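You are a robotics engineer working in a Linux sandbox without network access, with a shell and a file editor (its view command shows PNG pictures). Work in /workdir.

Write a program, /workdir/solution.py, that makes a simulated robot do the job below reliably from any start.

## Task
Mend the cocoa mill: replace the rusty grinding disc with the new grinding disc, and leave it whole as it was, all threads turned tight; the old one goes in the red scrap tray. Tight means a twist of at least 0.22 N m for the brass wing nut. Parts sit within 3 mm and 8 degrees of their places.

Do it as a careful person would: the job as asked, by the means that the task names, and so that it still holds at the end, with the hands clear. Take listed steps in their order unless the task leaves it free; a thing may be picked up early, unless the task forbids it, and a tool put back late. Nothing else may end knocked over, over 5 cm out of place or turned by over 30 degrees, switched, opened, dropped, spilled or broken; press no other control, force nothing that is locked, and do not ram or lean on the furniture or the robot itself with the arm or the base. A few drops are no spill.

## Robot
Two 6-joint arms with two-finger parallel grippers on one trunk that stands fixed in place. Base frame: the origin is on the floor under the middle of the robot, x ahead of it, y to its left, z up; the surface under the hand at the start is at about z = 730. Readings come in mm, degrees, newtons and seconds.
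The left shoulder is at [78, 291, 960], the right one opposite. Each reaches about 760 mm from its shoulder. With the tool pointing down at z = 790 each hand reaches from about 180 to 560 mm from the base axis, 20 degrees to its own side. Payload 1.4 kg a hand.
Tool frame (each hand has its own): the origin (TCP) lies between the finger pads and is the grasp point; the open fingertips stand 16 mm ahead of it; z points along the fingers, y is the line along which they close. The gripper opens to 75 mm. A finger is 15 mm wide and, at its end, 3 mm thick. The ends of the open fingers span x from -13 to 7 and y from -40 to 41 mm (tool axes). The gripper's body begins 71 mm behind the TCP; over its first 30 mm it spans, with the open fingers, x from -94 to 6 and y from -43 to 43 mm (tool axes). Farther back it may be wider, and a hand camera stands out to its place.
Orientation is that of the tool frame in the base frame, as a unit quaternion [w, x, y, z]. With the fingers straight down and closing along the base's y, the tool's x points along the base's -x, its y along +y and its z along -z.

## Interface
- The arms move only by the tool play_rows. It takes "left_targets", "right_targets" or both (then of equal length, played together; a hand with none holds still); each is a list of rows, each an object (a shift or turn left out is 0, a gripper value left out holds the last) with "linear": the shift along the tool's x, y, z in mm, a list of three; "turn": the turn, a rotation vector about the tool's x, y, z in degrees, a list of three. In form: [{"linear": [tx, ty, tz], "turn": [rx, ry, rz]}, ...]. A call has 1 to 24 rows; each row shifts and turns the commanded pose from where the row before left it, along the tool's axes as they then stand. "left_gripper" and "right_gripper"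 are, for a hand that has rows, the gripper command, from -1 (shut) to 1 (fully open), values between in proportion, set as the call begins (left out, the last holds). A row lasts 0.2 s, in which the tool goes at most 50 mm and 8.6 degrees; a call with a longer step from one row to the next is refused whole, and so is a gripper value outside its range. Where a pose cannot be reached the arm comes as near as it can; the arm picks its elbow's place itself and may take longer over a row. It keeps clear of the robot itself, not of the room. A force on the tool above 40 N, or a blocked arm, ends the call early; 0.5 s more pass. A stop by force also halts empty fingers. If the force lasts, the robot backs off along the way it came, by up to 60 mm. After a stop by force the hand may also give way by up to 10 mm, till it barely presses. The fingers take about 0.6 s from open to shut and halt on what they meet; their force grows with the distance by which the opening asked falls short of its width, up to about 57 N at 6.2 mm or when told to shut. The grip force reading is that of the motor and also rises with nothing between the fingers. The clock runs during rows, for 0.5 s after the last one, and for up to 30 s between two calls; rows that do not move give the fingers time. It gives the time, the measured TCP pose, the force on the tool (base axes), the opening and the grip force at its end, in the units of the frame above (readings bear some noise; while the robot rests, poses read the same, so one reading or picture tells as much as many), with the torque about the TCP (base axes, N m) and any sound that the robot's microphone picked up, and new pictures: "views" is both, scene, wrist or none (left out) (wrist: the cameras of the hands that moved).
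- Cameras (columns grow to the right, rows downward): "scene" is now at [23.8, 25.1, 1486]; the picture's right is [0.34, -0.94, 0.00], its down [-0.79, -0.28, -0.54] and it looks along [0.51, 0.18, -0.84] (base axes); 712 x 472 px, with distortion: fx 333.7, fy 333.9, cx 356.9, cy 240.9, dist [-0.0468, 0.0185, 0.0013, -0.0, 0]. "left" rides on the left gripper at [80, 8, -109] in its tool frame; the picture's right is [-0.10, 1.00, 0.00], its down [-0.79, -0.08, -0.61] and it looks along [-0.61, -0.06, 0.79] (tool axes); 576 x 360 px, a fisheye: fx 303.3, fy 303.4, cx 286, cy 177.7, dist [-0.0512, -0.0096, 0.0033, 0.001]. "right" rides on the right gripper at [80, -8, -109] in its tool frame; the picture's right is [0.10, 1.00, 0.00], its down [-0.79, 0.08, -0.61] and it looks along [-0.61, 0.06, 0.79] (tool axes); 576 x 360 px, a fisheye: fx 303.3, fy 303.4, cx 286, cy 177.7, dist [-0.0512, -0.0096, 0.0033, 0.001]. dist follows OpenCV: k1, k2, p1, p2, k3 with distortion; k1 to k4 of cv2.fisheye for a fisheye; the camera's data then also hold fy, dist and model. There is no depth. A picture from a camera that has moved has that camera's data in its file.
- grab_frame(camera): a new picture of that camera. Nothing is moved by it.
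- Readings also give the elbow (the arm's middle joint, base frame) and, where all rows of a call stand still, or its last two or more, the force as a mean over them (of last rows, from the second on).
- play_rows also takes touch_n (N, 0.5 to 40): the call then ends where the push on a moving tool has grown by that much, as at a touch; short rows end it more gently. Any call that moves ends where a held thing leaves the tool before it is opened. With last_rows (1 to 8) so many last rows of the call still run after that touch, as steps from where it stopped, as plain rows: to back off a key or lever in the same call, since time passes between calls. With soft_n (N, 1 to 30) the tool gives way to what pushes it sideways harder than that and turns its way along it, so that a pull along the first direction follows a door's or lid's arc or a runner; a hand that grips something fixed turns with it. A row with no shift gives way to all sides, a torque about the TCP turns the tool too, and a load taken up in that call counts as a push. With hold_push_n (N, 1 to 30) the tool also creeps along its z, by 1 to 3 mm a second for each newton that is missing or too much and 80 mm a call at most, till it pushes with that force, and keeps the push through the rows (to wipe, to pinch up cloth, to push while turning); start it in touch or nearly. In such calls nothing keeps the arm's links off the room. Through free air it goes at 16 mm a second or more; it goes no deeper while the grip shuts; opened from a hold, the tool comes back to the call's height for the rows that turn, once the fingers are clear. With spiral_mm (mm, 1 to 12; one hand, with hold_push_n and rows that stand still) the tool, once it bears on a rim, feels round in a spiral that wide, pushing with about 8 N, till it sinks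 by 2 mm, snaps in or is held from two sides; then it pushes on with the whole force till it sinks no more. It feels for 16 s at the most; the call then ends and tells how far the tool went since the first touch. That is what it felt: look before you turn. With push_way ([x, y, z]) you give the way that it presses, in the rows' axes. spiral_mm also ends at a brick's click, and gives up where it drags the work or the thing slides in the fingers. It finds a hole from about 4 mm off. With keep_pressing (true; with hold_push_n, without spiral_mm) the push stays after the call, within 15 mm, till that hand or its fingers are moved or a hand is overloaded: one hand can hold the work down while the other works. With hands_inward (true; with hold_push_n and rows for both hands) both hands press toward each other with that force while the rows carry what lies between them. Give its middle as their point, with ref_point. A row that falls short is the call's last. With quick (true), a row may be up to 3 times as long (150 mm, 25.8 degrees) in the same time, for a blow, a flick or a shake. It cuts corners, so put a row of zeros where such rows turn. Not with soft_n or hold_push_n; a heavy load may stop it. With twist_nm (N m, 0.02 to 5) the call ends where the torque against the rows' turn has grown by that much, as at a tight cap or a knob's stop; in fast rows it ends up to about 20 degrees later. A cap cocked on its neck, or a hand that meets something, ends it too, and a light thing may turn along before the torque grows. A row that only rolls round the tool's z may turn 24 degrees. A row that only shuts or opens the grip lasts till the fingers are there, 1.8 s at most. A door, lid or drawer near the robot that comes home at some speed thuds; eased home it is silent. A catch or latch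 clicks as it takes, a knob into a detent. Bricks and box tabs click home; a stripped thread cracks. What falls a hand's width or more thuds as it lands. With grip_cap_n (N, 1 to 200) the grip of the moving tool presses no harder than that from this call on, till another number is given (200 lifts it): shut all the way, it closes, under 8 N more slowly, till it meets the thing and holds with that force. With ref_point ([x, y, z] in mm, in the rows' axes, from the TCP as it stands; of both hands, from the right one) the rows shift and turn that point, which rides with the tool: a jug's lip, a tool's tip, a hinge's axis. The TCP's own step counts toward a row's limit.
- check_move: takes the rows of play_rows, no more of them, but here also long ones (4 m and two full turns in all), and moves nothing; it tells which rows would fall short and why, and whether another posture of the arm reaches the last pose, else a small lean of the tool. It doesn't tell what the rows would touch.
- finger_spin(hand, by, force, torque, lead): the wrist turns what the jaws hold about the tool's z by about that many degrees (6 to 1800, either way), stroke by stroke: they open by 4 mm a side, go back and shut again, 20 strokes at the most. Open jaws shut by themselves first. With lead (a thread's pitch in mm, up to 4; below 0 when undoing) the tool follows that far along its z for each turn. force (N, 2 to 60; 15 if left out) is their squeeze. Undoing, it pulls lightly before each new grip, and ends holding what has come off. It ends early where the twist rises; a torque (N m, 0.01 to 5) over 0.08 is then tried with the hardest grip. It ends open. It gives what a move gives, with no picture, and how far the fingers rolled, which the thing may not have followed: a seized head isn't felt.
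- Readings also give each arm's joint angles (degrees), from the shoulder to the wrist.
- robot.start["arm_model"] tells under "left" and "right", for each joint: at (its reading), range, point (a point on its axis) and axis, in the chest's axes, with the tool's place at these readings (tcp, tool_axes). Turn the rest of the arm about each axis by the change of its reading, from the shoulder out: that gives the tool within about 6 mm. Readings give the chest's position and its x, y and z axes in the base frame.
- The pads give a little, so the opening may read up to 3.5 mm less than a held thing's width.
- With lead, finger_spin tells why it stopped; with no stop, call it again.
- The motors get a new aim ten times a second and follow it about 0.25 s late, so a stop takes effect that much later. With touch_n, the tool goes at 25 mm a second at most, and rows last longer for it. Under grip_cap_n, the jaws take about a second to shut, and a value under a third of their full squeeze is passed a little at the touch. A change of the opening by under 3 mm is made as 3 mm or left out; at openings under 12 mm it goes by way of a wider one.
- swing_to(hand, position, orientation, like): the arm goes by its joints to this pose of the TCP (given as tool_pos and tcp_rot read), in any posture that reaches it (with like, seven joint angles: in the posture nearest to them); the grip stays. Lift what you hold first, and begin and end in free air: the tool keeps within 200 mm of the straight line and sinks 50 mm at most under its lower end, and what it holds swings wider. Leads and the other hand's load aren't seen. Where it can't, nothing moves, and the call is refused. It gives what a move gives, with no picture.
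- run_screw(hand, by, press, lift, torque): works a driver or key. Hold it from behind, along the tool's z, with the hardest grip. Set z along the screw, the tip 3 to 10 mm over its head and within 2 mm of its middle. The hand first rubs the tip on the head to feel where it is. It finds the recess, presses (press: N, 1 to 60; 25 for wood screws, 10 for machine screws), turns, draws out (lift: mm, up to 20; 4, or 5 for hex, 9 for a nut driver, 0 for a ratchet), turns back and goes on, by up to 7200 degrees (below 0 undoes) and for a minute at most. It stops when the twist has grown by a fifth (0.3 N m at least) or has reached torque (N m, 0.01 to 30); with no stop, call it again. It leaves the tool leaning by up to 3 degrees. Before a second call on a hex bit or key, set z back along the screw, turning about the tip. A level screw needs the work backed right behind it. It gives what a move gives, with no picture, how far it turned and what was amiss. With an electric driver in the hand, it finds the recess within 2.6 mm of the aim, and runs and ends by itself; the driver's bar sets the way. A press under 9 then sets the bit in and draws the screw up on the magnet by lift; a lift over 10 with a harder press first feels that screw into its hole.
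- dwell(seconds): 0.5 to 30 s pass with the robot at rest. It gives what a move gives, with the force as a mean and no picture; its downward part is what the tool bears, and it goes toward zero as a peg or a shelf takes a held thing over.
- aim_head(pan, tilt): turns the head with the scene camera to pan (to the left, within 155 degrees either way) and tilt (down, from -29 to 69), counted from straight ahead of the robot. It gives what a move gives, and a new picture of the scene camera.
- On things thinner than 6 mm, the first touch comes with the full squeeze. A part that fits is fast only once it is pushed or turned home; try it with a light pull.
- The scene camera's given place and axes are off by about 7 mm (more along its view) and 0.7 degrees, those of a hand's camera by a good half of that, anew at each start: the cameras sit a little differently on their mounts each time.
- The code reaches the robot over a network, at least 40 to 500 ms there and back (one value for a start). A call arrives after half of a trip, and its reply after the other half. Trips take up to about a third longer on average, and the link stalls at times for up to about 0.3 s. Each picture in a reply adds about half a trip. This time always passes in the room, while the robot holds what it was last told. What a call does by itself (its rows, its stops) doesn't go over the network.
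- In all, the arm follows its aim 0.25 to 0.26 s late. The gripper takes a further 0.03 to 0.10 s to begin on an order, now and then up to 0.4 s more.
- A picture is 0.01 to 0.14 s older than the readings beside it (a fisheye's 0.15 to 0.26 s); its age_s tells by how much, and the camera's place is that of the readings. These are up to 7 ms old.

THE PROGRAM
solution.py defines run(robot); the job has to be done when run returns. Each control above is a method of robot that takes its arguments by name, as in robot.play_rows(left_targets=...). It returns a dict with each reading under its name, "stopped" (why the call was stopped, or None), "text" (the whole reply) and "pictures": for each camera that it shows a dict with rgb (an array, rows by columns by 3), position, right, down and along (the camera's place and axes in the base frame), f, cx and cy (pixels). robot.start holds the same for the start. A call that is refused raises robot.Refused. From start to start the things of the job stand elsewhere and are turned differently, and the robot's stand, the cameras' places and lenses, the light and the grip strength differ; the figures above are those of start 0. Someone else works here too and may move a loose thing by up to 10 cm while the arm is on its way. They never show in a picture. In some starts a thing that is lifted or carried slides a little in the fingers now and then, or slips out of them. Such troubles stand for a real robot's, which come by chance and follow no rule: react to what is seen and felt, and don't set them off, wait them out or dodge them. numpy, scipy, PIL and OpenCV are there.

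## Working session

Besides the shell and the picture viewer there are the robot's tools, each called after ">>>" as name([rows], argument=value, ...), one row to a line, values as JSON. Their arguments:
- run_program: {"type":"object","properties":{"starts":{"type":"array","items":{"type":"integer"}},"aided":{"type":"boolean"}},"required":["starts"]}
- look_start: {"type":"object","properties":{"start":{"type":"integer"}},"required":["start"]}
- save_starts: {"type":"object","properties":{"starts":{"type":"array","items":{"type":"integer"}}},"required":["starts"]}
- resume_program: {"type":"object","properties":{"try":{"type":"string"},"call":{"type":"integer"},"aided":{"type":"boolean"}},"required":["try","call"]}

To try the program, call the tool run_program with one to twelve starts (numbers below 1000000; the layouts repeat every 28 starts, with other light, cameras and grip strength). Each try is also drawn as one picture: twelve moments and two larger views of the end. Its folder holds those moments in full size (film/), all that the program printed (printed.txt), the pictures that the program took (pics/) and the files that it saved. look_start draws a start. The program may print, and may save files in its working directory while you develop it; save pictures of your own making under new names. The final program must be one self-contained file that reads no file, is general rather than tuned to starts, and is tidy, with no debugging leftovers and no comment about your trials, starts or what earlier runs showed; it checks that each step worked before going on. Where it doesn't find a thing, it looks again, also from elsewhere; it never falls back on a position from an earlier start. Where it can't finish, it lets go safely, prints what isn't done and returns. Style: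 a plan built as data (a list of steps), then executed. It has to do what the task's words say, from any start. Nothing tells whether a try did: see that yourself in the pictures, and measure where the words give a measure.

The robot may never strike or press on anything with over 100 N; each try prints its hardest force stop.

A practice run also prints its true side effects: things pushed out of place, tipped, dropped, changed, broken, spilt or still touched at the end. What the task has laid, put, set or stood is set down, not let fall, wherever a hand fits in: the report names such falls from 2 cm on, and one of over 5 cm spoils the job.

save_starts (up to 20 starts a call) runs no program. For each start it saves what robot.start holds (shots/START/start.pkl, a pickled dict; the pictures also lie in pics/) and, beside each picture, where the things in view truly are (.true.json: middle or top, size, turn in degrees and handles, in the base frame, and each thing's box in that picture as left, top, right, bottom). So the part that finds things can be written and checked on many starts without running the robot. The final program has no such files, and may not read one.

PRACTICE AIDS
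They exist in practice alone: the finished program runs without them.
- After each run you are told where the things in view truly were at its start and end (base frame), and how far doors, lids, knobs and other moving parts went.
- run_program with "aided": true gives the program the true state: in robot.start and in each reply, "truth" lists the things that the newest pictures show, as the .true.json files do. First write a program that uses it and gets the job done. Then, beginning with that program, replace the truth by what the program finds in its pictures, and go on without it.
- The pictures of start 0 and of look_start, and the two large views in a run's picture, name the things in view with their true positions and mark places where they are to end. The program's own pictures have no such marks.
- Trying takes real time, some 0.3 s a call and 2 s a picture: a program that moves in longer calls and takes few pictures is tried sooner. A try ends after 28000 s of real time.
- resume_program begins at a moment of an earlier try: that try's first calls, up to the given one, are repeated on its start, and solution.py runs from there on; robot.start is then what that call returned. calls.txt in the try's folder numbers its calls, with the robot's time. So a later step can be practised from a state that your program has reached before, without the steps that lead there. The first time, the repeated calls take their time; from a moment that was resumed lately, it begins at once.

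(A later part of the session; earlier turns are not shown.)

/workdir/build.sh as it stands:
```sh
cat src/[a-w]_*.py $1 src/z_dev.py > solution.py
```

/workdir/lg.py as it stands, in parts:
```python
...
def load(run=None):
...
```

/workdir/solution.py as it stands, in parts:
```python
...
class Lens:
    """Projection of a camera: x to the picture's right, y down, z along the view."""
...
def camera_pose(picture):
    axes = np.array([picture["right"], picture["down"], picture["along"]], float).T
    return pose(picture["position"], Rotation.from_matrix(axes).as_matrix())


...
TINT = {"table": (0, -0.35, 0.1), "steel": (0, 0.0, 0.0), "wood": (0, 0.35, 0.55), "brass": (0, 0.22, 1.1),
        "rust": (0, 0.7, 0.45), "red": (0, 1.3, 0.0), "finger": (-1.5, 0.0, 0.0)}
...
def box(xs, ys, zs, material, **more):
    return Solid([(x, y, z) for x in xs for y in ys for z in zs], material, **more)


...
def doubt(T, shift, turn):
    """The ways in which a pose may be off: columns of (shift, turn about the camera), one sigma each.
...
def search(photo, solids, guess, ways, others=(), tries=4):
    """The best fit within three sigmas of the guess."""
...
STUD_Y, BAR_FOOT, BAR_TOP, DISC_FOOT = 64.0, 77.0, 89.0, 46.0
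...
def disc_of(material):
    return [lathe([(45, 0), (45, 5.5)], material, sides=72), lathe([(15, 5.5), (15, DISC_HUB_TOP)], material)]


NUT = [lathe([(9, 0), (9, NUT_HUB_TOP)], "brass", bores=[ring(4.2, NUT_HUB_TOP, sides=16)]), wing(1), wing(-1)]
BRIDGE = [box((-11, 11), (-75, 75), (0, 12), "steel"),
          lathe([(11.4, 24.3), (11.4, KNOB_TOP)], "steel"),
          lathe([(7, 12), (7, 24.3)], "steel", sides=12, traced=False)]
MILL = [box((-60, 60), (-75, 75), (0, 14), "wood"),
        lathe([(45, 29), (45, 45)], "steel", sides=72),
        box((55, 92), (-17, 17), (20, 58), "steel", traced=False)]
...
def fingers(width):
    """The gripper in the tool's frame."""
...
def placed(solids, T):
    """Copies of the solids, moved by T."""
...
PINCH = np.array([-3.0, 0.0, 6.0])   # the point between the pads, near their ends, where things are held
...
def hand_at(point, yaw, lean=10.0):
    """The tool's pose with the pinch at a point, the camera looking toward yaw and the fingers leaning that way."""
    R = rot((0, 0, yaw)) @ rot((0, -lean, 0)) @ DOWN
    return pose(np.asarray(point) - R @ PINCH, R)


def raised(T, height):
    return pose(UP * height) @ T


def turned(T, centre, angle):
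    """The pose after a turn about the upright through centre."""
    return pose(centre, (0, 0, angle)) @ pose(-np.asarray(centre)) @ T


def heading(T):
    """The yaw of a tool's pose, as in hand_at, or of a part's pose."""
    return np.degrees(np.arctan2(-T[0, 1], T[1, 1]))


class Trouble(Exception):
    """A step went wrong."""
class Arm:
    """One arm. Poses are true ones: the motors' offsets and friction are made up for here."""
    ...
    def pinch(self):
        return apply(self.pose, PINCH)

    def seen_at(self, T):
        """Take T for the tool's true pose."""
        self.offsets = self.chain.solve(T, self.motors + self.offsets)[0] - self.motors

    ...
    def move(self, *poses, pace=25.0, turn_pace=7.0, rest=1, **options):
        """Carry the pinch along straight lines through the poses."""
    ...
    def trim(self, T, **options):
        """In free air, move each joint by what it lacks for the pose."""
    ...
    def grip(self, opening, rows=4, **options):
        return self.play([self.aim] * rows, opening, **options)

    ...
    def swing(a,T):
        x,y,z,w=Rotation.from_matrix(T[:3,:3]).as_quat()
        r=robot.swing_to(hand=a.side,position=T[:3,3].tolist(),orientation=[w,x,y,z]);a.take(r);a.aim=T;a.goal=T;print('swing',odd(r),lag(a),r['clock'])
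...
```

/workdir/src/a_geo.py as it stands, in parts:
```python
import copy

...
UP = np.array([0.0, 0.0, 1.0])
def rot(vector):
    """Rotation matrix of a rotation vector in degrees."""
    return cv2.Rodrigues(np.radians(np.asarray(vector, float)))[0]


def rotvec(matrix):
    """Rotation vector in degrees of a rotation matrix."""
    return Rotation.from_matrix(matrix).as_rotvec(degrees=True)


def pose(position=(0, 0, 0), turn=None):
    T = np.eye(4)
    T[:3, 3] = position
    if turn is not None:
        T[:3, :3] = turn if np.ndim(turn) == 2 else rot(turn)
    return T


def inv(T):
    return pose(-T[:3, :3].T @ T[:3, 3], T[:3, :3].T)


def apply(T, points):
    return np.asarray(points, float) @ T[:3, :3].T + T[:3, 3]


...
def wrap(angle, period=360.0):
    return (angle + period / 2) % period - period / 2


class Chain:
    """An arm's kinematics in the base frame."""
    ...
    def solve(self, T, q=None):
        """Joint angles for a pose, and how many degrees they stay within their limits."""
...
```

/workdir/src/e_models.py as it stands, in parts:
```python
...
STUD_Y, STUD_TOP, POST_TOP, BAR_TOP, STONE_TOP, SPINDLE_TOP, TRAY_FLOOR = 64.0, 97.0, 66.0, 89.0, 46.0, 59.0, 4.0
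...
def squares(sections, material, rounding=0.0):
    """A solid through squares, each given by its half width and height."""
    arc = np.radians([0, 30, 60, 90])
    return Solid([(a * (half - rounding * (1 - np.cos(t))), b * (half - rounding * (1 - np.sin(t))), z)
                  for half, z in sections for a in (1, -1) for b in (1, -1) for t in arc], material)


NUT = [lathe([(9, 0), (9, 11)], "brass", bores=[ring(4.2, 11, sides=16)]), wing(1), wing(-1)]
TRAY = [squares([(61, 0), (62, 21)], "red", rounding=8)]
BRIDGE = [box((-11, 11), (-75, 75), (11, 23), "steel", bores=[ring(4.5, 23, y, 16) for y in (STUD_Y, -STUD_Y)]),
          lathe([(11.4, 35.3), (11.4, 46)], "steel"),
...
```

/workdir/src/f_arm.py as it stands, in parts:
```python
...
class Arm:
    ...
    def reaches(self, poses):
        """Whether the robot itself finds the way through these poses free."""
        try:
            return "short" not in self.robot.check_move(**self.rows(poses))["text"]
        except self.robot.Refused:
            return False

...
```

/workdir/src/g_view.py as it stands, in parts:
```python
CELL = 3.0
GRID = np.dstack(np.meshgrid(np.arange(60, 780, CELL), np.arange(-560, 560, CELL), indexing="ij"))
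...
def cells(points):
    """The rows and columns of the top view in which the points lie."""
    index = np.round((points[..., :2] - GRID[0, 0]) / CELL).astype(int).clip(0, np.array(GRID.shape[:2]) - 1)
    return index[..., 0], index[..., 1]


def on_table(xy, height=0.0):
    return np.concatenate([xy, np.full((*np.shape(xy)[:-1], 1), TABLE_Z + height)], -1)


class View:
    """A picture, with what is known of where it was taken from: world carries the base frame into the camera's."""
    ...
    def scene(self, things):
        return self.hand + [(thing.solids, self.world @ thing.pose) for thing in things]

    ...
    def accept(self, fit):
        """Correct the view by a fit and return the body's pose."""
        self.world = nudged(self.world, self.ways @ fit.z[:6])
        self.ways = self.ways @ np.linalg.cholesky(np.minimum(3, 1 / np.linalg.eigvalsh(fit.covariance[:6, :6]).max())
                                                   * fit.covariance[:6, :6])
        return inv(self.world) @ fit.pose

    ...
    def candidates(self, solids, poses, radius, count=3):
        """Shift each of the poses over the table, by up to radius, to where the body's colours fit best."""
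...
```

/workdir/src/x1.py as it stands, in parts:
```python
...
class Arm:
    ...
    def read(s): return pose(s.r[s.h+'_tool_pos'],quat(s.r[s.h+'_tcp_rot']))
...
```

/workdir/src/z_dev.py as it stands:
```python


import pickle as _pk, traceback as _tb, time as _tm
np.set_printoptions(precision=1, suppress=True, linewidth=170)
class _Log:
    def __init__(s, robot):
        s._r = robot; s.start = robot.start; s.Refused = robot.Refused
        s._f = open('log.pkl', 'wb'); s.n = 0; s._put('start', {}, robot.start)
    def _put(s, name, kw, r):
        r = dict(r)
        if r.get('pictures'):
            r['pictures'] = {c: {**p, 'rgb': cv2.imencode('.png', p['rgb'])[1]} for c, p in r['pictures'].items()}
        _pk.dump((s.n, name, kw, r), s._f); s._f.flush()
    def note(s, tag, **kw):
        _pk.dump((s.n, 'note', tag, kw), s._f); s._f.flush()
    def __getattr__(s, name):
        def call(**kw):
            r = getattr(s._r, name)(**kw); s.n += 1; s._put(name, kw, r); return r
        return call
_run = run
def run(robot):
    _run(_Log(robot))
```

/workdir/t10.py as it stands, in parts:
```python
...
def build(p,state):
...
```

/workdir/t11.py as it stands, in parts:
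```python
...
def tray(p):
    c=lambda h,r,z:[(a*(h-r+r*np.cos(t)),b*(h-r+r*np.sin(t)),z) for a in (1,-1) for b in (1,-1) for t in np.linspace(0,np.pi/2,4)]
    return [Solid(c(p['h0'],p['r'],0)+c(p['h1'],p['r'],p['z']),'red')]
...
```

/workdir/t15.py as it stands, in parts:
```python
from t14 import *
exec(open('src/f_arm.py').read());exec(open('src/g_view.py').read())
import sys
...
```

```bash
cd /workdir && python3 - <<'E'
s=open('src/g_view.py').read()
a=s.index("        self.ways = self.ways @ np.linalg.cholesky");b=s.index("        return inv(self.world) @ fit.pose")
s=s[:a]+'''        left, modes = np.linalg.eigh(fit.covariance[:6, :6])
        self.ways = self.ways @ modes * np.sqrt(np.clip(4 * left, 0, 1))
'''+s[b:]
open('src/g_view.py','w').write(s)
E
cat > src/h_bench.py <<'E'


def level(T, z):
    """The pose set upright at a height."""
    return pose((*T[:2, 3], z), (0, 0, heading(T)))


def hand_points(opening):
    """Points on the outside of the fingers, the gripper's body and the camera, in the tool's frame."""
    body = box((-94, 7), (-62, 62), (-100, -60), "finger")
    camera = box((45, 100), (-25, 25), (-130, -92), "finger")
    return np.vstack([solid.edges[::2, :3] for solid in [*fingers(opening), body, camera]])


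class Thing:
    """A thing of the job, and where it is believed to be."""

    def __init__(self, name, solids, period, pinch=0.0, width=0.0, weight=0.0):
        self.name, self.solids = name, solids
        self.period = period    # the turn after which it looks the same; 0 for a round thing
        self.pinch, self.width, self.weight = pinch, width, weight
        self.points = np.vstack([solid.edges[::2, :3] for solid in solids])
        self.pose, self.in_hand, self.mounted = None, None, False
        self.slack = 12.0       # by how many millimetres the pose may be off

    def yaws(self, step=15):
        return range(0, self.period or 1, step)


class Bench:
    """The table with the things on it, as the cameras show it."""

    def __init__(self, robot):
        self.robot = robot
        self.arms = [Arm(robot, "left"), Arm(robot, "right")]
        self.mill = Thing("mill", MILL, 360)
        self.tray = Thing("scrap tray", TRAY, 90)
        self.old = Thing("rusty disc", disc_of("rust"), 0, 18, 30, 4.0)
        self.new = Thing("new disc", disc_of("steel"), 0, 18, 30, 4.0)
        self.bridge = Thing("bridge", BRIDGE, 180, 39, 23, 3.5)
        self.nuts = [Thing(name + " wing nut", NUT, 180, 17, 42, 0.3) for name in ("first", "second")]
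        self.things = [self.mill, self.tray, self.old, self.new, self.bridge, *self.nuts]
        self.bare = np.zeros(GRID.shape[:2], bool)

    def at(self, y, z, yaw=0.0):
        """A pose in the mill's frame."""
        return self.mill.pose @ pose((0, y, z), (0, 0, yaw))

    def standing(self, *but):
        return [t for t in self.things if t.pose is not None and t.in_hand is None and t not in but]

    def rest(self, arm):
        """Take an arm out of the way."""
        side = np.sign(arm.chain.base[1])
        home = hand_at((260, side * 400, 950), side * 20)
        if np.linalg.norm(arm.pinch - apply(home, PINCH)) > 30:
            if self.mill.pose is None:
                arm.move(home)
            else:
                self.travel(arm, home)
            arm.swing(home)

    # Seeing

    def head_view(self, pan=0.0, tilt=56.0):
        for arm in self.arms:
            if not arm.holds:
                self.rest(arm)
        self.robot.aim_head(pan=pan, tilt=tilt)
        picture = self.robot.grab_frame(camera="scene")["pictures"]["scene"]
        view = View(picture, Lens(picture), inv(camera_pose(picture)), doubt(np.eye(4), (5, 5, 7), 0.7))
        if self.mill.pose is not None and self.anchor(view):
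            tint, shown = view.top()
            bare = (np.linalg.norm(ndimage.uniform_filter(tint, (3, 3, 1)) - TINT["table"][1:], axis=-1) < 0.13)
            self.bare = ndimage.binary_closing(bare & shown)
        return view

    def anchor(self, view, *but):
        """Correct a view by the mill, if it shows it."""
        mill = self.mill
        parts = [thing for thing in self.standing(*but) if thing.mounted]
        solids = sum((placed(part.solids, inv(mill.pose) @ part.pose) for part in parts), MILL)
        among = self.standing(mill, *parts)
        fit = view.fit(solids, mill.pose, among=among)
        if fit.score < 0.52 and fit.length > 60:
            start = view.candidates(solids, [mill.pose], 60, 1)[0][1]
            moved = copy.copy(view)
            moved.world = view.world @ start @ inv(mill.pose)
            fit = max(fit, moved.fit(solids, mill.pose, among=among), key=lambda f: f.score)
        view.anchored = fit.score > 0.47 and fit.length > 45
        view.say = '%.2f/%.0f' % (fit.score, fit.length)  #dev
        if view.anchored:
            view.accept(fit)
            view.world = fit.pose @ inv(mill.pose)
        return view.anchored

    def spot(self, view, thing, near, radius, solids=None):
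        """The best fit of a thing within radius of a point, if there is a good one."""
        solids = solids or thing.solids
        poses = [pose((*near[:2], TABLE_Z), (0, 0, yaw)) for yaw in thing.yaws()]
        fits = [(likeness, view.fit(solids, T, (4, 4, 0), (0, 0, 8 * bool(thing.period)), self.standing(thing)))
                for likeness, T in view.candidates(solids, poses, radius)]
        likeness, fit = max(fits, key=lambda item: item[0] + item[1].score)
        print('  spot', thing.name, '%.2f %.2f' % (likeness, fit.score), (inv(view.world) @ fit.pose)[:3, 3])  #dev
        return fit if likeness > 0.55 and fit.score > 0.45 else None

    def find(self, thing, solids=None):
        """Find a thing that stands anywhere on the table."""
        for pan, tilt in ((0, 56), (-25, 50), (25, 50), (0, 66)):
            view = self.head_view(pan, tilt)
            fit = self.spot(view, thing, (420, 0), 600, solids)
            if fit:
                thing.pose, thing.slack = level(inv(view.world) @ fit.pose, TABLE_Z), 5.0
                return
        raise Trouble(f"the {thing.name} is not to be seen")

    def look(self, arm, thing=None):
        """Correct the hand's pose, and those of what it holds and of a thing; say if the thing or the mill was seen."""
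        picture = self.robot.grab_frame(camera=arm.side)["pictures"][arm.side]
        view = View(picture, arm.lens, arm.mount @ inv(arm.pose), doubt(arm.mount @ pose((-20, 0, -60)), 4, 1.5),
                    [(fingers(arm.width), arm.mount)])
        before = arm.pinch; say = ''  #dev
        if arm.holds:
            self.check_hold(arm, view)
            say += ' held %.2f' % self.held_score  #dev
        seen = self.anchor(view, thing)
        if thing:
            seen = self.sight(view, thing)
            say += ' %s %.2f' % (thing.name, self.sight_score)  #dev
        arm.seen_at(inv(view.world) @ arm.mount)
        if arm.holds:
            arm.holds.pose = arm.pose @ arm.holds.in_hand
        self.robot.note('look', side=arm.side, world=view.world, X=arm.mount, width=arm.width, poses={t.name: t.pose for t in self.things}, held=arm.holds and arm.holds.name, say=view.say + say, jump=arm.pinch - before)  #dev
        self.view = view
        return seen

    def sight(self, view, thing):
        """Correct a thing's pose by a view, and the view by the thing."""
        turn = (0, 0, 10 * bool(thing.period))
        shift = (0.3, 0.3, 1.5) if thing.mounted else (thing.slack, thing.slack, 0)
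        fit = view.fit(thing.solids, thing.pose, shift, turn, self.standing(thing))
        if fit.score < 0.5 and not thing.mounted:
            fit = self.spot(view, thing, thing.pose[:3, 3], 130) or fit
        self.sight_score = fit.score  #dev
        if fit.score < 0.45:
            return False
        if thing.mounted:
            T = inv(view.world) @ fit.pose
            thing.pose = pose((*thing.pose[:2, 3], T[2, 3]), (0, 0, heading(T) if thing.period else 0))
        else:
            thing.pose, thing.slack = level(view.accept(fit), thing.pose[2, 3]), 3.0
            view.world = fit.pose @ inv(thing.pose)
        return True

    def check_hold(self, arm, view):
        """See how a thing sits between the fingers."""
        thing = arm.holds
        for scale in (1, 3):
            ways = scale * doubt(arm.mount @ pose(PINCH), (1.5, 0.7, 1.5), (1.5, 3, 2))
            fit = search(view.photo, thing.solids, arm.mount @ thing.in_hand, ways, view.scene(self.standing()))
            if fit.score > 0.5:
                break
        self.held_score = fit.score  #dev
        if fit.score < 0.4:
            raise Trouble(f"the {thing.name} is not in the hand as it should be")
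        thing.in_hand = inv(arm.mount) @ fit.pose
        view.hand.append((thing.solids, fit.pose))

    # Finding room

    def heights(self, margin, *but):
        """The top view of what a hand has to pass over, widened by a margin."""
        top = np.where(self.bare, TABLE_Z, TABLE_Z + 20)
        for level_with in (False, True):
            for thing in self.things:
                for solid in thing.solids if thing.pose is not None else []:
                    corners = apply(thing.pose, solid.corners)
                    hull = cv2.convexHull(np.column_stack(cells(corners)[::-1]).astype(np.int32))
                    cover = cv2.fillConvexPoly(np.zeros(top.shape, np.uint8), hull, 1) > 0
                    if not level_with:
                        top[ndimage.binary_dilation(cover, iterations=4)] = TABLE_Z
                    elif thing in self.standing(*but):
                        top[cover] = np.maximum(top[cover], corners[:, 2].max())
        top[GRID[..., 0] < 170] = 850
        size = 2 * round(margin / CELL) + 1
        return cv2.dilate(top, cv2.getStructuringElement(cv2.MORPH_ELLIPSE, (size, size)))

    @staticmethod
    def depth(top, points):
        """By how much the points have to rise to be over the heights."""
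        return (top[cells(points)] - points[:, 2]).max()

    def travel(self, arm, T):
        """Go to a pose over whatever lies between, no higher than needed."""
        points = hand_points(arm.width)
        if arm.holds:
            points = np.vstack([points, apply(arm.holds.in_hand, arm.holds.points)])
        top, start = self.heights(18), arm.goal
        a, b = apply(start, PINCH), apply(T, PINCH)
        tilt_a, tilt_b = (rot((0, 0, -heading(P))) @ P[:3, :3] for P in (start, T))
        swivels = arm.swivel(start), arm.swivel(T)
        n = int(max(np.linalg.norm(b - a) / 12, abs(swivels[1] - swivels[0]) / 6)) + 2
        path = []
        for t in np.linspace(0, 1, n):
            point = a + (b - a) * t
            R = (rot((0, 0, arm.bearing(point) + np.interp(t, (0, 1), swivels)))
                 @ rot(rotvec(tilt_b @ tilt_a.T) * t) @ tilt_a)
            path.append(pose(point - R @ PINCH, R))
        need = ndimage.maximum_filter1d([P[2, 3] + self.depth(top, apply(P, points)) + 20 for P in path], 3)
        need = np.minimum(np.maximum.accumulate(need), np.maximum.accumulate(need[::-1])[::-1])
        arm.move(*[raised(P, max(0, z - P[2, 3])) for P, z in zip(path, need)], T, rest=2)

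    def allows(self, arm, thing, poses, top):
        """Whether the arm can have the thing at these poses of the tool, and come down on it from above."""
        points = hand_points(thing.width + 20)
        if any(self.depth(top, apply(T, points)) > -1 for T in poses):
            return False
        above = raised(poses[0], max(45, TABLE_Z + 115 + thing.pinch - poses[0][2, 3]))
        return all(arm.room(T) > 2 for T in (above, *poses)) and arm.reaches([above, *poses])

    def grasps(self, thing):
        """The arms and the tool's poses in the thing's frame with which it can be taken, the handiest first."""
        centre, options = apply(thing.pose, UP * thing.pinch), []
        for arm in self.arms:
            bearing, distance = arm.bearing(centre), np.linalg.norm(centre[:2] - arm.chain.base[:2])
            yaws = heading(thing.pose) + np.array([0, 180]) if thing.period else bearing + np.arange(-90, 91, 30)
            for yaw, lean in itertools.product(yaws, (10, 17, 24, 32, 40, 0, -12)):
                cost = abs(lean - 10) + abs(wrap(yaw - bearing)) / 6 + distance / 12
                options.append((cost, arm, hand_at(centre + UP * max(0, lean - 17) / 12, yaw, lean)))
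        top = self.heights(4, thing)
        for _, arm, T in sorted(options, key=lambda option: option[0]):
            if self.allows(arm, thing, [T], top):
                yield arm, inv(thing.pose) @ T

    @staticmethod
    def facing(arm, grasp, point, swivel):
        """The upright pose at a point for which the hand has this swivel."""
        return pose(point, (0, 0, arm.bearing(point) + swivel - heading(grasp)))

    def free_places(self, arm, thing, grasp):
        """Poses on the bare table near the mill, the roomiest first."""
        room = ndimage.distance_transform_edt(self.bare & (self.heights(0) <= TABLE_Z)) * CELL
        options = []
        for xy in GRID[::5, ::5][room[::5, ::5] > 30]:
            distance = np.linalg.norm(xy - self.mill.pose[:2, 3])
            for swivel in (0, -45, 45, -85, 85) if distance < 260 else ():
                place = self.facing(arm, grasp, on_table(xy), swivel)
                gap = room[cells(apply(place, thing.points))].min()
                reach = np.linalg.norm(xy - arm.chain.base[:2])
                if gap > 18:
                    options.append((distance + 4 * max(0, 42 - gap) + abs(swivel) / 4 + abs(reach - 380) / 3, place))
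        return [[place] for _, place in sorted(options, key=lambda option: option[0])]

    def place_for(self, arm, thing, grasp, places):
        """The first of the places to which the thing can be brought; each is a list of the poses that it goes through."""
        top = self.heights(4, thing)
        for poses in places(arm, thing, grasp)[:150]:
            if self.allows(arm, thing, [T @ grasp for T in poses], top):
                return poses[0]
        return None
E
cat > src/i_job.py <<'E'


class Job:
    """The steps of mending the mill."""

    def __init__(self, robot):
        self.bench = Bench(robot)

    # Handling

    def settle(self, arm, goal, thing=None, within=1.0, rounds=4):
        """Look and trim till the hand is at the pose that goal() gives; return what is left of the miss."""
        for left in range(rounds, -1, -1):
            if not self.bench.look(arm, thing):
                raise Trouble(f"the {thing.name if thing else 'mill'} is lost from sight")
            T = goal()
            points = apply(arm.holds.in_hand, arm.holds.points) if arm.holds else PINCH + [(0, 20, 0), (0, -20, 0)]
            miss = np.linalg.norm((apply(T, points) - apply(arm.pose, points)) * (1, 1, 0.4), axis=1).max()
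            print('   settle', self.bench.robot.n, '%.1f' % miss, arm.pinch - apply(T, PINCH), rotvec(arm.pose[:3, :3] @ T[:3, :3].T)) if VERBOSE else 0  #dev
            if miss > 15:
                raise Trouble("the hand is far from where it should be")
            if miss < within or not left:
                return miss
            arm.trim(T)

    def approach(self, arm, thing, grasp):
        """Bring the open fingers round a thing."""
        bench = self.bench
        arm.grip(thing.width + 22, 2)
        for _ in range(4):
            expected = thing.pose
            bench.travel(arm, raised(expected @ grasp, 45))
            if not bench.look(arm, thing):
                raise Trouble(f"the {thing.name} is not where it was")
            if thing.period:
                turn = wrap(heading(thing.pose) - heading(expected), thing.period)
                thing.pose = pose(thing.pose[:3, 3], (0, 0, heading(expected) + turn))
            if np.linalg.norm(thing.pose[:3, 3] - expected[:3, 3]) > 25:
                raise Trouble(f"the {thing.name} has been moved")
            if np.linalg.norm((arm.pinch - apply(thing.pose @ grasp, PINCH))[:2]) < 15:
                break
        arm.move(raised(thing.pose @ grasp, 40), raised(thing.pose @ grasp, 14), pace=10)
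        self.settle(arm, lambda: raised(thing.pose @ grasp, 14), thing, within=4, rounds=1)
        arm.move(thing.pose @ grasp, pace=6)
        self.settle(arm, lambda: thing.pose @ grasp, thing, within=1.5, rounds=3)

    def close_on(self, arm, thing):
        arm.grip(0)
        if abs(arm.width - thing.width) > 4:
            raise Trouble(f"the fingers have missed the {thing.name}")
        arm.holds, thing.in_hand = thing, inv(arm.pose) @ thing.pose

    def let_go(self, arm):
        thing = arm.holds
        thing.pose = arm.pose @ thing.in_hand
        arm.holds, thing.in_hand, arm.load = None, None, 0.0
        arm.grip(thing.width + 22)

    def lift(self, arm, height):
        """Raise what the hand holds straight up."""
        thing, start = arm.holds, arm.pose
        arm.goal, arm.load = start, thing.weight
        arm.move(raised(start, height), pace=5, rest=2, free=False)
        thing.mounted = False
        self.bench.look(arm)
        if arm.pinch[2] - start[2, 3] + (start[2, 3] - apply(start, PINCH)[2]) < height - 20:
            raise Trouble(f"the {thing.name} does not come away")

    def take(self, thing, places):
        """Pick a thing up in such a way that it can be brought to one of the places; return the arm."""
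        bench = self.bench
        for arm, grasp in bench.grasps(thing):
            if bench.place_for(arm, thing, grasp, places) is not None:
                print(' take', thing.name, arm.side, 'swivel %.0f lean %.0f' % (arm.swivel(thing.pose @ grasp), np.degrees(np.arccos(-grasp[2, 2]))))  #dev
                for other in bench.arms:
                    if other is not arm:
                        bench.rest(other)
                self.approach(arm, thing, grasp)
                self.close_on(arm, thing)
                self.lift(arm, 45 if thing.mounted else 25)
                return arm
        raise Trouble(f"there is no way to take the {thing.name}")

    def carry(self, arm, places, height):
        """Bring what the hand holds to a height over the first of the places that will do; return that."""
        thing = arm.holds
        place = self.bench.place_for(arm, thing, inv(thing.in_hand), places)
        if place is None:
            raise Trouble(f"there is no place for the {thing.name}")
        self.bench.travel(arm, raised(place, height) @ inv(thing.in_hand))
        return place

    def lower(self, arm, place):
        """Set what the hand holds down on a place, feeling for it, and let go."""
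        thing = arm.holds
        self.bench.look(arm)
        arm.move(raised(place, 25) @ inv(thing.in_hand), raised(place, 10) @ inv(thing.in_hand), pace=6, free=False)
        before = arm.miss[2]
        for _ in range(10):
            arm.move(raised(arm.goal, -4), pace=3, free=False)
            if arm.miss[2] - before > 4.5:
                break
        else:
            raise Trouble(f"nothing bears the {thing.name}")
        print(' lowered', thing.name, (arm.pose @ thing.in_hand)[:3, 3] - place[:3, 3], arm.miss)  #dev
        self.release(arm)
        thing.pose, thing.slack = level(thing.pose, place[2, 3]), 4.0
        if not self.bench.look(arm, thing):
            raise Trouble(f"the {thing.name} does not stand as it was set down")

    def release(self, arm):
        """Let the support take over the weight, open and draw back."""
        arm.load = 0.0
        arm.move(raised(arm.pose, -1), free=False)
        self.let_go(arm)
        arm.move(raised(arm.goal, 45), pace=10)

    def set_aside(self, arm):
        self.lower(arm, self.carry(arm, self.bench.free_places, 35))

    # Wing nuts

    def stroke_for(self, nut):
        """The arm and the lean with which a nut on its stud is best turned."""
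        centre = apply(nut.pose, UP * nut.pinch)

        def merit(arm, lean):
            poses = [hand_at(centre + UP * 8, arm.bearing(centre) + swivel, lean) for swivel in (-90, 0, 90)]
            distance = np.linalg.norm(centre[:2] - arm.chain.base[:2])
            return min(10, *map(arm.room, poses)) - abs(lean - 10) / 10 - distance / 100

        return max(itertools.product(self.bench.arms, (5, 10, 15, 20)), key=lambda option: merit(*option))

    @staticmethod
    def wing_grasp(arm, nut, lean, swivel):
        """The tool's pose across the wing tips with the swivel nearest to the given one."""
        centre = apply(nut.pose, UP * nut.pinch)
        yaw = arm.bearing(centre) + swivel
        return hand_at(centre, yaw + wrap(heading(nut.pose) - yaw, 180), lean)

    def sweep(self, arm, centre, angle, rise=0.0, **options):
        """Turn the hand about the upright through centre."""
        start, n = arm.goal, int(abs(angle) / 30) + 1
        arm.move(*[raised(turned(start, centre, angle * t), rise * t) for t in np.arange(1, n + 1) / n], **options)

    def regrip(self, arm, nut, lean, swivel):
        """Let go of a nut on its stud, turn back and take it again."""
        seat = nut.pose[:3, 3]
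        self.let_go(arm)
        nut.pose = pose(seat, (0, 0, heading(nut.pose)))
        arm.goal = arm.pose
        T = self.wing_grasp(arm, nut, lean, swivel)
        self.sweep(arm, seat, arm.swivel(T) - arm.swivel(arm.goal), 2, turn_pace=15, quick=True, rest=2)
        self.settle(arm, lambda: self.wing_grasp(arm, nut, lean, arm.swivel(T)), nut, within=2, rounds=2)
        self.close_on(arm, nut)
        arm.goal = self.wing_grasp(arm, nut, lean, arm.swivel(T))

    def unscrew(self, nut):
        bench = self.bench
        arm, lean = self.stroke_for(nut)
        for other in bench.arms:
            if other is not arm:
                bench.rest(other)
        self.approach(arm, nut, inv(nut.pose) @ self.wing_grasp(arm, nut, lean, -5))
        self.close_on(arm, nut)
        for _ in range(24):
            self.sweep(arm, nut.pose[:3, 3], 90 - arm.swivel(arm.goal), 0.6, free=False)
            height = nut.pose[2, 3] - TABLE_Z
            if height > STUD_TOP - 3:
                before = arm.pinch[2]
                arm.move(raised(arm.goal, 7), rest=2, free=False)
                print('  pull at %.1f: %.1f' % (height, arm.pinch[2] - before))  #dev
                if arm.pinch[2] - before > 3.5:
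                    self.lift(arm, 20)
                    return self.set_aside(arm)
                arm.move(raised(arm.goal, -7), free=False)
            self.regrip(arm, nut, lean, -90)
        raise Trouble(f"the {nut.name} does not come off")

    # Steps

    def survey(self):
        bench = self.bench
        seats = {bench.old: (0, STONE_TOP), bench.bridge: (0, POST_TOP),
                 bench.nuts[0]: (STUD_Y, BAR_TOP), bench.nuts[1]: (-STUD_Y, BAR_TOP)}
        bench.find(bench.mill, sum((placed(part.solids, pose((0, *seat))) for part, seat in seats.items()), MILL))
        for part, seat in seats.items():
            part.pose, part.mounted = bench.at(*seat), True
        bench.find(bench.tray)
        bench.find(bench.new)

    def take_off_nut(self, number):
        self.unscrew(self.bench.nuts[number])

    def take_off_bridge(self):
        self.set_aside(self.take(self.bench.bridge, self.bench.free_places))

    def in_tray(self, arm, thing, grasp):
        point = self.bench.tray.pose[:3, 3] + UP * TRAY_FLOOR
        return [[self.bench.facing(arm, grasp, point, swivel)] for swivel in (0, -30, 30, -60, 60)]

    def scrap_old_disc(self):
        bench = self.bench
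        arm = self.take(bench.old, self.in_tray)
        self.carry(arm, self.in_tray, 60)
        if not bench.look(arm, bench.tray):
            raise Trouble("the scrap tray is not where it was")
        self.lower(arm, self.carry(arm, self.in_tray, 45))
E
cat > src/w_run.py <<'E'


PLAN = [("survey",), ("take_off_nut", 0), ("take_off_nut", 1), ("take_off_bridge",), ("scrap_old_disc",)]
E
cat > src/y_dev.py <<'E'

VERBOSE = False
def _state(o):
    return {k:(v.name if isinstance(v,Thing) else v) for k,v in o.__dict__.items() if isinstance(v,(np.ndarray,float,int,bool,str,type(None),Thing))}
def snapshot(job,i):
    import pickle
    b=job.bench
    pickle.dump(dict(i=i,bare=b.bare,arms=[_state(a) for a in b.arms],things=[_state(t) for t in b.things]),open('snap_%d.pkl'%b.robot.n,'wb'))
    print('== step',i,PLAN[i] if i<len(PLAN) else 'end','call',b.robot.n)
def restore(robot,path):
    import pickle,os
    s=pickle.load(open(path,'rb'));now=robot.start
    robot.start=pickle.load(open('/workdir/shots/0/start.pkl','rb'));job=Job(robot);robot.start=now;b=job.bench;b.bare=s['bare']
    robot.n=int(path.split('_')[-1][:-4])
    for t,d in zip(b.things,s['things']): t.__dict__.update({k:v for k,v in d.items() if k in('pose','in_hand','mounted','slack','tight')})
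    for a,d in zip(b.arms,s['arms']):
        a.__dict__.update(d);a.holds=[t for t in b.things if t.name==d['holds']][0] if d['holds'] else None
        a.chain=Chain(now,a.side);a.take(now)
    return job,s['i']
E
cat > src/x6.py <<'E'

def run(robot):
    job=Job(robot)
    for i,(name,*a) in enumerate(PLAN):
        snapshot(job,i);getattr(job,name)(*a)
    snapshot(job,len(PLAN))
E
sed -i 's/^import copy$/import copy\nimport itertools/' src/a_geo.py
echo 'cat src/[a-w]_*.py src/y_dev.py $1 src/z_dev.py > solution.py; python3 -m py_compile solution.py' > build.sh; sh build.sh src/x6.py
```

```text
(no output)
```

>>> run_program(starts=[3], aided=true)

```text
start 3: the program crashed; ended at 677 s after 393 calls; force stops 0; side effects: none; picture: runs/009_start3/film.png
truly, at the start (base frame, mm): new grinding disc middle [547.0, -132.0, 742.0], turned 78.0 degrees; mill bridge middle [390.0, 11.0, 819.0], turned -90.0 degrees; brass wing nut middle [390.0, 75.0, 830.0], turned -90.0 degrees; brass wing nut middle [390.0, -53.0, 830.0], turned -90.0 degrees; rusty grinding disc middle [390.0, 11.0, 788.0], turned -90.0 degrees; red scrap tray top [390.0, 186.0, 734.0], turned -90.0 degrees; pink gift box front wall middle [241.0, -464.0, 731.0], turned to 0.0 degrees (shut 90.0, open 0.0); pink gift box middle [320.0, -464.0, 731.0], turned -90.0 degrees; pink gift box left front ear middle [242.0, -357.0, 731.0], turned to -0.0 degrees (shut 90.0, open 0.0); red scrap tray middle [390.0, 186.0, 741.0], turned -90.0 degrees; pink gift box left outer wall middle [320.0, -352.0, 731.0], turned to -0.0 degrees (shut 90.0, open 0.0); pink gift box right front ear middle [242.0, -571.0, 731.0], turned to -0.0 degrees (shut 90.0, open 0.0);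 pink gift box back wall middle [400.0, -464.0, 731.0], turned to -0.0 degrees (shut 90.0, open 0.0); pink gift box right outer wall middle [320.0, -576.0, 731.0], turned to -0.0 degrees (shut 90.0, open 0.0); pink gift box left wall top middle [320.0, -324.0, 731.0], turned to 0.0 degrees (shut 90.0, open 0.0); pink gift box right wall top middle [320.0, -604.0, 731.0], turned to 0.0 degrees (shut 90.0, open 0.0)
truly, at the end (base frame, mm): new grinding disc middle [547.0, -132.0, 742.0], turned 78.0 degrees; mill bridge middle [336.0, -134.0, 753.0], turned -14.0 degrees; brass wing nut middle [269.0, -13.0, 741.0], turned -146.0 degrees; brass wing nut middle [267.0, 61.0, 741.0], turned 150.0 degrees; rusty grinding disc middle [390.0, 11.0, 788.0], turned -90.0 degrees; red scrap tray top [390.0, 186.0, 734.0], turned -90.0 degrees; quince paste middle [290.0, -219.0, 739.0], turned 174.0 degrees; amaranth bar middle [430.0, -229.0, 739.0], turned -173.0 degrees; pink gift box left inner wall middle [320.0, -296.0, 731.0], turned to 0.0 degrees (shut 90.0, open 0.0); pink gift box left wall top middle [320.0, -324.0, 731.0], turned to 0.0 degrees (shut 90.0, open 0.0); pink gift box left outer wall middle [320.0, -352.0, 731.0], turned to -0.0 degrees (shut 90.0, open 0.0); pink gift box left back ear middle [398.0, -357.0, 731.0], turned to 0.0 degrees (shut 90.0, open 0.0); pink gift box left front ear middle [242.0, -357.0, 731.0], turned to -0.0 degrees (shut 90.0, open 0.0); pink gift box left lid wing middle [480.0, -367.0, 731.0], turned to 0.0 degrees (shut 90.0, open 0.0); red scrap tray middle [390.0, 186.0, 741.0], turned -90.0 degrees; pink gift box middle [320.0, -464.0, 731.0], turned -90.0 degrees
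truly, parts that move: pink gift box front wall turns from 90 (shut) to 0 (open) degrees: 0 at the start, 0 to 0 on the way, 0 at the end; pink gift box left front ear turns from 90 (shut) to 0 (open) degrees: -0 at the start, -0 to -0 on the way, -0 at the end; pink gift box left outer wall turns from 90 (shut) to 0 (open) degrees: -0 at the start, -0 to -0 on the way, -0 at the end; pink gift box right front ear turns from 90 (shut) to 0 (open) degrees: -0 at the start, -0 to -0 on the way, -0 at the end; pink gift box back wall turns from 90 (shut) to 0 (open) degrees: -0 at the start, -0 to -0 on the way, -0 at the end; pink gift box right outer wall turns from 90 (shut) to 0 (open) degrees: -0 at the start, -0 to -0 on the way, -0 at the end; pink gift box left wall top turns from 90 (shut) to 0 (open) degrees: 0 at the start, 0 to 0 on the way, 0 at the end; pink gift box right wall top turns from 90 (shut) to 0 (open) degrees: 0 at the start, 0 to 0 on the way, 0 at the end
== step 0 ('survey',) call 0
  spot mill 0.80 0.68 [393.7  20.2 726.5]
  spot scrap tray 0.73 0.90 [394.6 196.6 725.4]
  spot new disc 0.93 0.71 [ 552.4 -121.3  729.2]
== step 1 ('take_off_nut', 0) call 10
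  pull at 95.1: 1.2
  pull at 95.7: 0.9
  pull at 95.0: 0.8
  pull at 96.9: 4.6
 lowered first wing nut [1.2 0.5 1.3] [1.2 0.4 3.3]
== step 2 ('take_off_nut', 1) call 145
  pull at 94.4: 1.3
  pull at 95.0: 1.3
  pull at 95.5: 7.8
 lowered second wing nut [-0.7  1.4 -0.8] [-0.7  1.3  9.2]
== step 3 ('take_off_bridge',) call 280
 take bridge right swivel -44 lean 10
 lowered bridge [-0.8 -0.6  1.9] [-0.9 -0.7  7.9]
== step 4 ('scrap_old_disc',) call 305
Traceback (most recent call last):
  File "solution.py", line 1223, in run
    _run(_Log(robot))
    ~~~~^^^^^^^^^^^^^
  File "solution.py", line 1200, in run
    snapshot(job,i);getattr(job,name)(*a)
                    ~~~~~~~~~~~~~~~~~^^^^
  File "solution.py", line 1169, in scrap_old_disc
    arm = self.take(bench.old, self.in_tray)
  File "solution.py", line 1047, in take
    raise Trouble(f"there is no way to take the {thing.name}")
<run_path>.Trouble: there is no way to take the rusty disc
```

```bash
cd /workdir && python3 - <<'E'
s=open('src/h_bench.py').read()
s=s.replace('''                        top[cover] = np.maximum(top[cover], corners[:, 2].max())
''','''                        if thing is self.tray:
                            cover &= ~ndimage.binary_erosion(cover, iterations=2)
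                        top[cover] = np.maximum(top[cover], corners[:, 2].max())
''')
s=s.replace("pinch=0.0, width=0.0, weight=0.0):","pinch=0.0, width=0.0, weight=0.0, holes=(0,)):")
s=s.replace("        self.points = np.vstack([solid.edges[::2, :3] for solid in solids])\n","        self.points = np.vstack([solid.edges[::2, :3] for solid in solids])\n        self.holes = np.array([(0, y, 0) for y in holes])\n")
s=s.replace("180, 39, 23, 3.5)","180, 39, 23, 3.5, (STUD_Y, -STUD_Y))")
open('src/h_bench.py','w').write(s)
s=open('src/i_job.py').read()
s=s.replace("apply(arm.holds.in_hand, arm.holds.points) if arm.holds else PINCH","apply(arm.holds.in_hand, arm.holds.holes) if arm.holds else PINCH")
s+='''
    def hover(self, arm, seat, entry):
        """Bring what the hand holds in line with its seat, just over the height at which it enters."""
        bench, thing = self.bench, arm.holds

        def at(height):
            return raised(seat, TABLE_Z + height - seat[2, 3]) @ inv(thing.in_hand)

        for height in (max(entry + 12, STUD_TOP - 10), entry + 4):
            if not bench.look(arm):
                raise Trouble("the mill is lost from sight")
            arm.move(raised(at(height), arm.pose[2, 3] - at(height)[2, 3]), at(height), pace=6)
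        self.settle(arm, lambda: at(entry + 4), within=0.6, rounds=6)

    def report(self, arm, tag, look=True):  #dev
        if look: self.bench.look(arm)  #dev
        P = inv(self.bench.mill.pose) @ arm.pose @ arm.holds.in_hand; lag = arm.chain.solve(arm.aim, arm.motors)[0] - arm.motors - arm.bias  #dev
        print(self.bench.robot.n, tag, P[:3, 3], 'tilt', rotvec(P[:3, :3] @ rot((0, 0, -heading(P))))[:2], 'yaw %.1f' % heading(P), 'F', arm.force, 'Tz %.2f' % arm.torque[2], 'lag', lag)  #dev

    def on_spindle(self, arm, thing, grasp):
        point = self.bench.at(0, STONE_TOP)[:3, 3]
        return [[self.bench.facing(arm, grasp, point, swivel) for swivel in (50, -50)]]

    def fit_new_disc(self):
        bench = self.bench
        arm = self.take(bench.new, self.on_spindle)
        seat = self.carry(arm, self.on_spindle, STUD_TOP + 18 - STONE_TOP)
        self.hover(arm, seat, SPINDLE_TOP)
        arm.shift(raised(arm.goal, -10), 4)
        self.report(arm, 'down')
        arm.load = 0.0
        for i in range(26):
            self.sweep(arm, seat[:3, 3], -4, free=False)
            self.report(arm, 'turn', i % 5 == 0)
            if abs(wrap(heading(arm.goal) - heading(arm.pose))) > 3 or (arm.pose @ arm.holds.in_hand)[2, 3] < TABLE_Z + SPINDLE_TOP - 7:
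                break
        self.report(arm, 'in')
        arm.goal = arm.pose
        arm.move(raised(arm.goal, -15), pace=3, free=False)
        self.report(arm, 'home')
        self.release(arm)
        bench.new.pose, bench.new.mounted = seat, True
        bench.look(arm, bench.new)
        print(bench.new.pose[:3, 3])

    def on_posts(self, arm, thing, grasp):
        return [[self.bench.at(0, POST_TOP, yaw)] for yaw in (0, 180)]

    def fit_bridge(self):
        bench = self.bench
        arm = self.take(bench.bridge, self.on_posts)
        seat = self.carry(arm, self.on_posts, STUD_TOP + 25 - POST_TOP)
        self.hover(arm, seat, STUD_TOP)
        for i in range(7):
            arm.shift(raised(arm.goal, -6), 3)
            self.report(arm, 'down')
            if arm.miss[2] > 9:
                break
        self.release(arm)
        bench.bridge.pose, bench.bridge.mounted = seat, True
        bench.look(arm, bench.bridge)
        print(bench.bridge.pose[:3, 3])

    def fit_nut(self, number):
        bench = self.bench
        nut, point = bench.nuts[number], bench.at((STUD_Y, -STUD_Y)[number], STUD_TOP)[:3, 3]

        def on_stud(arm, thing, grasp):
            return [[bench.facing(arm, grasp, point, swivel) for swivel in (90, 0, -90)]]

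        arm = self.take(nut, on_stud)
        seat = self.carry(arm, on_stud, 25)
        self.hover(arm, seat, STUD_TOP)
        for i in range(2):
            arm.shift(raised(arm.goal, -5), 3)
            self.report(arm, 'down')
        for i in range(6):
            self.sweep(arm, point, -30, free=False)
            self.report(arm, 'turn')
        arm.move(raised(arm.pose, 7), rest=2, free=False)
        self.report(arm, 'pull')
'''
open('src/i_job.py','w').write(s)
open('src/w_run.py','w').write('''

PLAN = [("survey",), ("take_off_nut", 0), ("take_off_nut", 1), ("take_off_bridge",), ("scrap_old_disc",),
        ("fit_new_disc",), ("fit_bridge",), ("fit_nut", 0)]
''')
E
cat > res.sh <<'E'
# res.sh RUN CALL [verbose] [last step]: build a solution that resumes from a snapshot
d=$(ls -d /workdir/runs/$(printf %03d $1)_*)
cat > tmp/xr.py <<X

VERBOSE=${3:-False}
def run(robot):
    job,first=restore(robot,'$d/snap_$2.pkl')
    for i,(name,*a) in list(enumerate(PLAN))[first:${4:-99}]:
        snapshot(job,i);getattr(job,name)(*a)
    snapshot(job,i+1)
X
sh build.sh tmp/xr.py; basename $d
E
sh res.sh 9 305 True
```

```text
009_start3
```

>>> resume_program(try="009_start3", call=305, aided=true)

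```text
start 3: the program crashed; ended at 704 s after 36 calls; force stops 0; side effects: none; picture: runs/010_start3/film.png
truly, at the start (base frame, mm): new grinding disc middle [547.0, -132.0, 742.0], turned 78.0 degrees; mill bridge middle [390.0, 11.0, 819.0], turned -90.0 degrees; brass wing nut middle [390.0, 75.0, 830.0], turned -90.0 degrees; brass wing nut middle [390.0, -53.0, 830.0], turned -90.0 degrees; rusty grinding disc middle [390.0, 11.0, 788.0], turned -90.0 degrees; red scrap tray top [390.0, 186.0, 734.0], turned -90.0 degrees; pink gift box front wall middle [241.0, -464.0, 731.0], turned to 0.0 degrees (shut 90.0, open 0.0); pink gift box middle [320.0, -464.0, 731.0], turned -90.0 degrees; pink gift box left front ear middle [242.0, -357.0, 731.0], turned to -0.0 degrees (shut 90.0, open 0.0); red scrap tray middle [390.0, 186.0, 741.0], turned -90.0 degrees; pink gift box left outer wall middle [320.0, -352.0, 731.0], turned to -0.0 degrees (shut 90.0, open 0.0); pink gift box right front ear middle [242.0, -571.0, 731.0], turned to -0.0 degrees (shut 90.0, open 0.0); pink gift box back wall middle [400.0, -464.0, 731.0], turned to -0.0 degrees (shut 90.0, open 0.0); pink gift box right outer wall middle [320.0, -576.0, 731.0], turned to -0.0 degrees (shut 90.0, open 0.0); pink gift box left wall top middle [320.0, -324.0, 731.0], turned to 0.0 degrees (shut 90.0, open 0.0); pink gift box right wall top middle [320.0, -604.0, 731.0], turned to 0.0 degrees (shut 90.0, open 0.0)
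truly, at the end (base frame, mm): new grinding disc middle [547.0, -132.0, 742.0], turned 78.0 degrees; mill bridge middle [336.0, -134.0, 753.0], turned -14.0 degrees; brass wing nut middle [269.0, -13.0, 741.0], turned -146.0 degrees; brass wing nut middle [267.0, 61.0, 741.0], turned 150.0 degrees; rusty grinding disc middle [391.0, 184.0, 746.0], turned -68.0 degrees; red scrap tray top [390.0, 186.0, 734.0], turned -90.0 degrees; red scrap tray middle [390.0, 186.0, 741.0], turned -90.0 degrees; pink gift box left front ear middle [242.0, -357.0, 731.0], turned to -0.0 degrees (shut 90.0, open 0.0); pink gift box front wall middle [241.0, -464.0, 731.0], turned to 0.0 degrees (shut 90.0, open 0.0); pink gift box left outer wall middle [320.0, -352.0, 731.0], turned to -0.0 degrees (shut 90.0, open 0.0); pink gift box middle [320.0, -464.0, 731.0], turned -90.0 degrees; pink gift box left wall top middle [320.0, -324.0, 731.0], turned to 0.0 degrees (shut 90.0, open 0.0); pink gift box left inner wall middle [320.0, -296.0, 731.0], turned to 0.0 degrees (shut 90.0, open 0.0); pink gift box left back ear middle [398.0, -357.0, 731.0], turned to 0.0 degrees (shut 90.0, open 0.0); pink gift box back wall middle [400.0, -464.0, 731.0], turned to -0.0 degrees (shut 90.0, open 0.0); quince paste middle [290.0, -219.0, 739.0], turned 174.0 degrees
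truly, parts that move: pink gift box front wall turns from 90 (shut) to 0 (open) degrees: 0 at the start, 0 to 0 on the way, 0 at the end; pink gift box left front ear turns from 90 (shut) to 0 (open) degrees: -0 at the start, -0 to -0 on the way, -0 at the end; pink gift box left outer wall turns from 90 (shut) to 0 (open) degrees: -0 at the start, -0 to -0 on the way, -0 at the end; pink gift box right front ear turns from 90 (shut) to 0 (open) degrees: -0 at the start, -0 to -0 on the way, -0 at the end; pink gift box back wall turns from 90 (shut) to 0 (open) degrees: -0 at the start, -0 to -0 on the way, -0 at the end; pink gift box right outer wall turns from 90 (shut) to 0 (open) degrees: -0 at the start, -0 to -0 on the way, -0 at the end; pink gift box left wall top turns from 90 (shut) to 0 (open) degrees: 0 at the start, 0 to 0 on the way, 0 at the end; pink gift box right wall top turns from 90 (shut) to 0 (open) degrees: 0 at the start, 0 to 0 on the way, 0 at the end
== step 4 ('scrap_old_disc',) call 305
 take rusty disc left swivel 0 lean 10
   settle 316 2.2 [-1.9 -0.5 -2.2] [0.1 0.3 0.3]
   settle 318 2.3 [-2.2 -0.3 -0.5] [0.3 0.3 0.3]
   settle 320 2.0 [-2.  -0.3 -0.4] [ 0.1  0.1 -0. ]
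   settle 322 2.2 [ 0.7 -2.1 -0.3] [-0.2 -0.5 -0.1]
   settle 324 1.0 [ 0.9 -0.2  0.1] [-0.1 -0.3  0.1]
 lowered rusty disc [ 1.5 -0.5  3.6] [ 1.4 -0.6  5.6]
  spot rusty disc 0.42 0.37 [396.1 194.6 730.1]
Traceback (most recent call last):
  File "solution.py", line 1309, in run
    _run(_Log(robot))
    ~~~~^^^^^^^^^^^^^
  File "solution.py", line 1286, in run
    snapshot(job,i);getattr(job,name)(*a)
                    ~~~~~~~~~~~~~~~~~^^^^
  File "solution.py", line 1176, in scrap_old_disc
    self.lower(arm, self.carry(arm, self.in_tray, 45))
    ~~~~~~~~~~^^^^^^^^^^^^^^^^^^^^^^^^^^^^^^^^^^^^^^^^
  File "solution.py", line 1077, in lower
    raise Trouble(f"the {thing.name} does not stand as it was set down")
<run_path>.Trouble: the rusty disc does not stand as it was set down
```

```bash
cd /workdir && python3 - <<'E'
s=open('src/e_models.py').read()
s=s.replace('''TRAY = [squares([(61, 0), (62, 21)], "red", rounding=8)]
''','''TRAY_SHELL = [squares([(61, 0), (62, 21)], "red", rounding=8)]
TRAY = [box((-61, 61), (-61, 61), (0, TRAY_FLOOR), "red")] + [
    box(*sides, (0, 21), "red") for wall in ((59, 62), (-62, -59)) for sides in ((wall, (-58, 58)), ((-58, 58), wall))]
''')
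open('src/e_models.py','w').write(s)
s=open('src/h_bench.py').read()
s=s.replace('''                        if thing is self.tray:
                            cover &= ~ndimage.binary_erosion(cover, iterations=2)
''','')
s=s.replace("        self.name, self.solids = name, solids\n","        self.name, self.solids = name, solids\n        self.shell = solids     # the solids by whose edges it is recognised\n")
s=s.replace("        self.old = Thing(","        self.tray.shell = TRAY_SHELL\n        self.old = Thing(")
s=s.replace("def spot(self, view, thing, near, radius, solids=None):","def spot(self, view, thing, near, radius):").replace("        solids = solids or thing.solids\n","        solids = thing.shell\n")
s=s.replace("def find(self, thing, solids=None):","def find(self, thing):").replace("(420, 0), 600, solids)","(420, 0), 600)")
s=s.replace("fit = view.fit(thing.solids, thing.pose, shift","fit = view.fit(thing.shell, thing.pose, shift")
open('src/h_bench.py','w').write(s)
s=open('src/i_job.py').read()
s=s.replace("        bench.find(bench.mill, sum((placed(part.solids, pose((0, *seat))) for part, seat in seats.items()), MILL))\n","        bench.mill.shell = sum((placed(part.solids, pose((0, *seat))) for part, seat in seats.items()), MILL)\n        bench.find(bench.mill)\n")
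open('src/i_job.py','w').write(s)
E
sh res.sh 9 305 True
```

```text
009_start3
```

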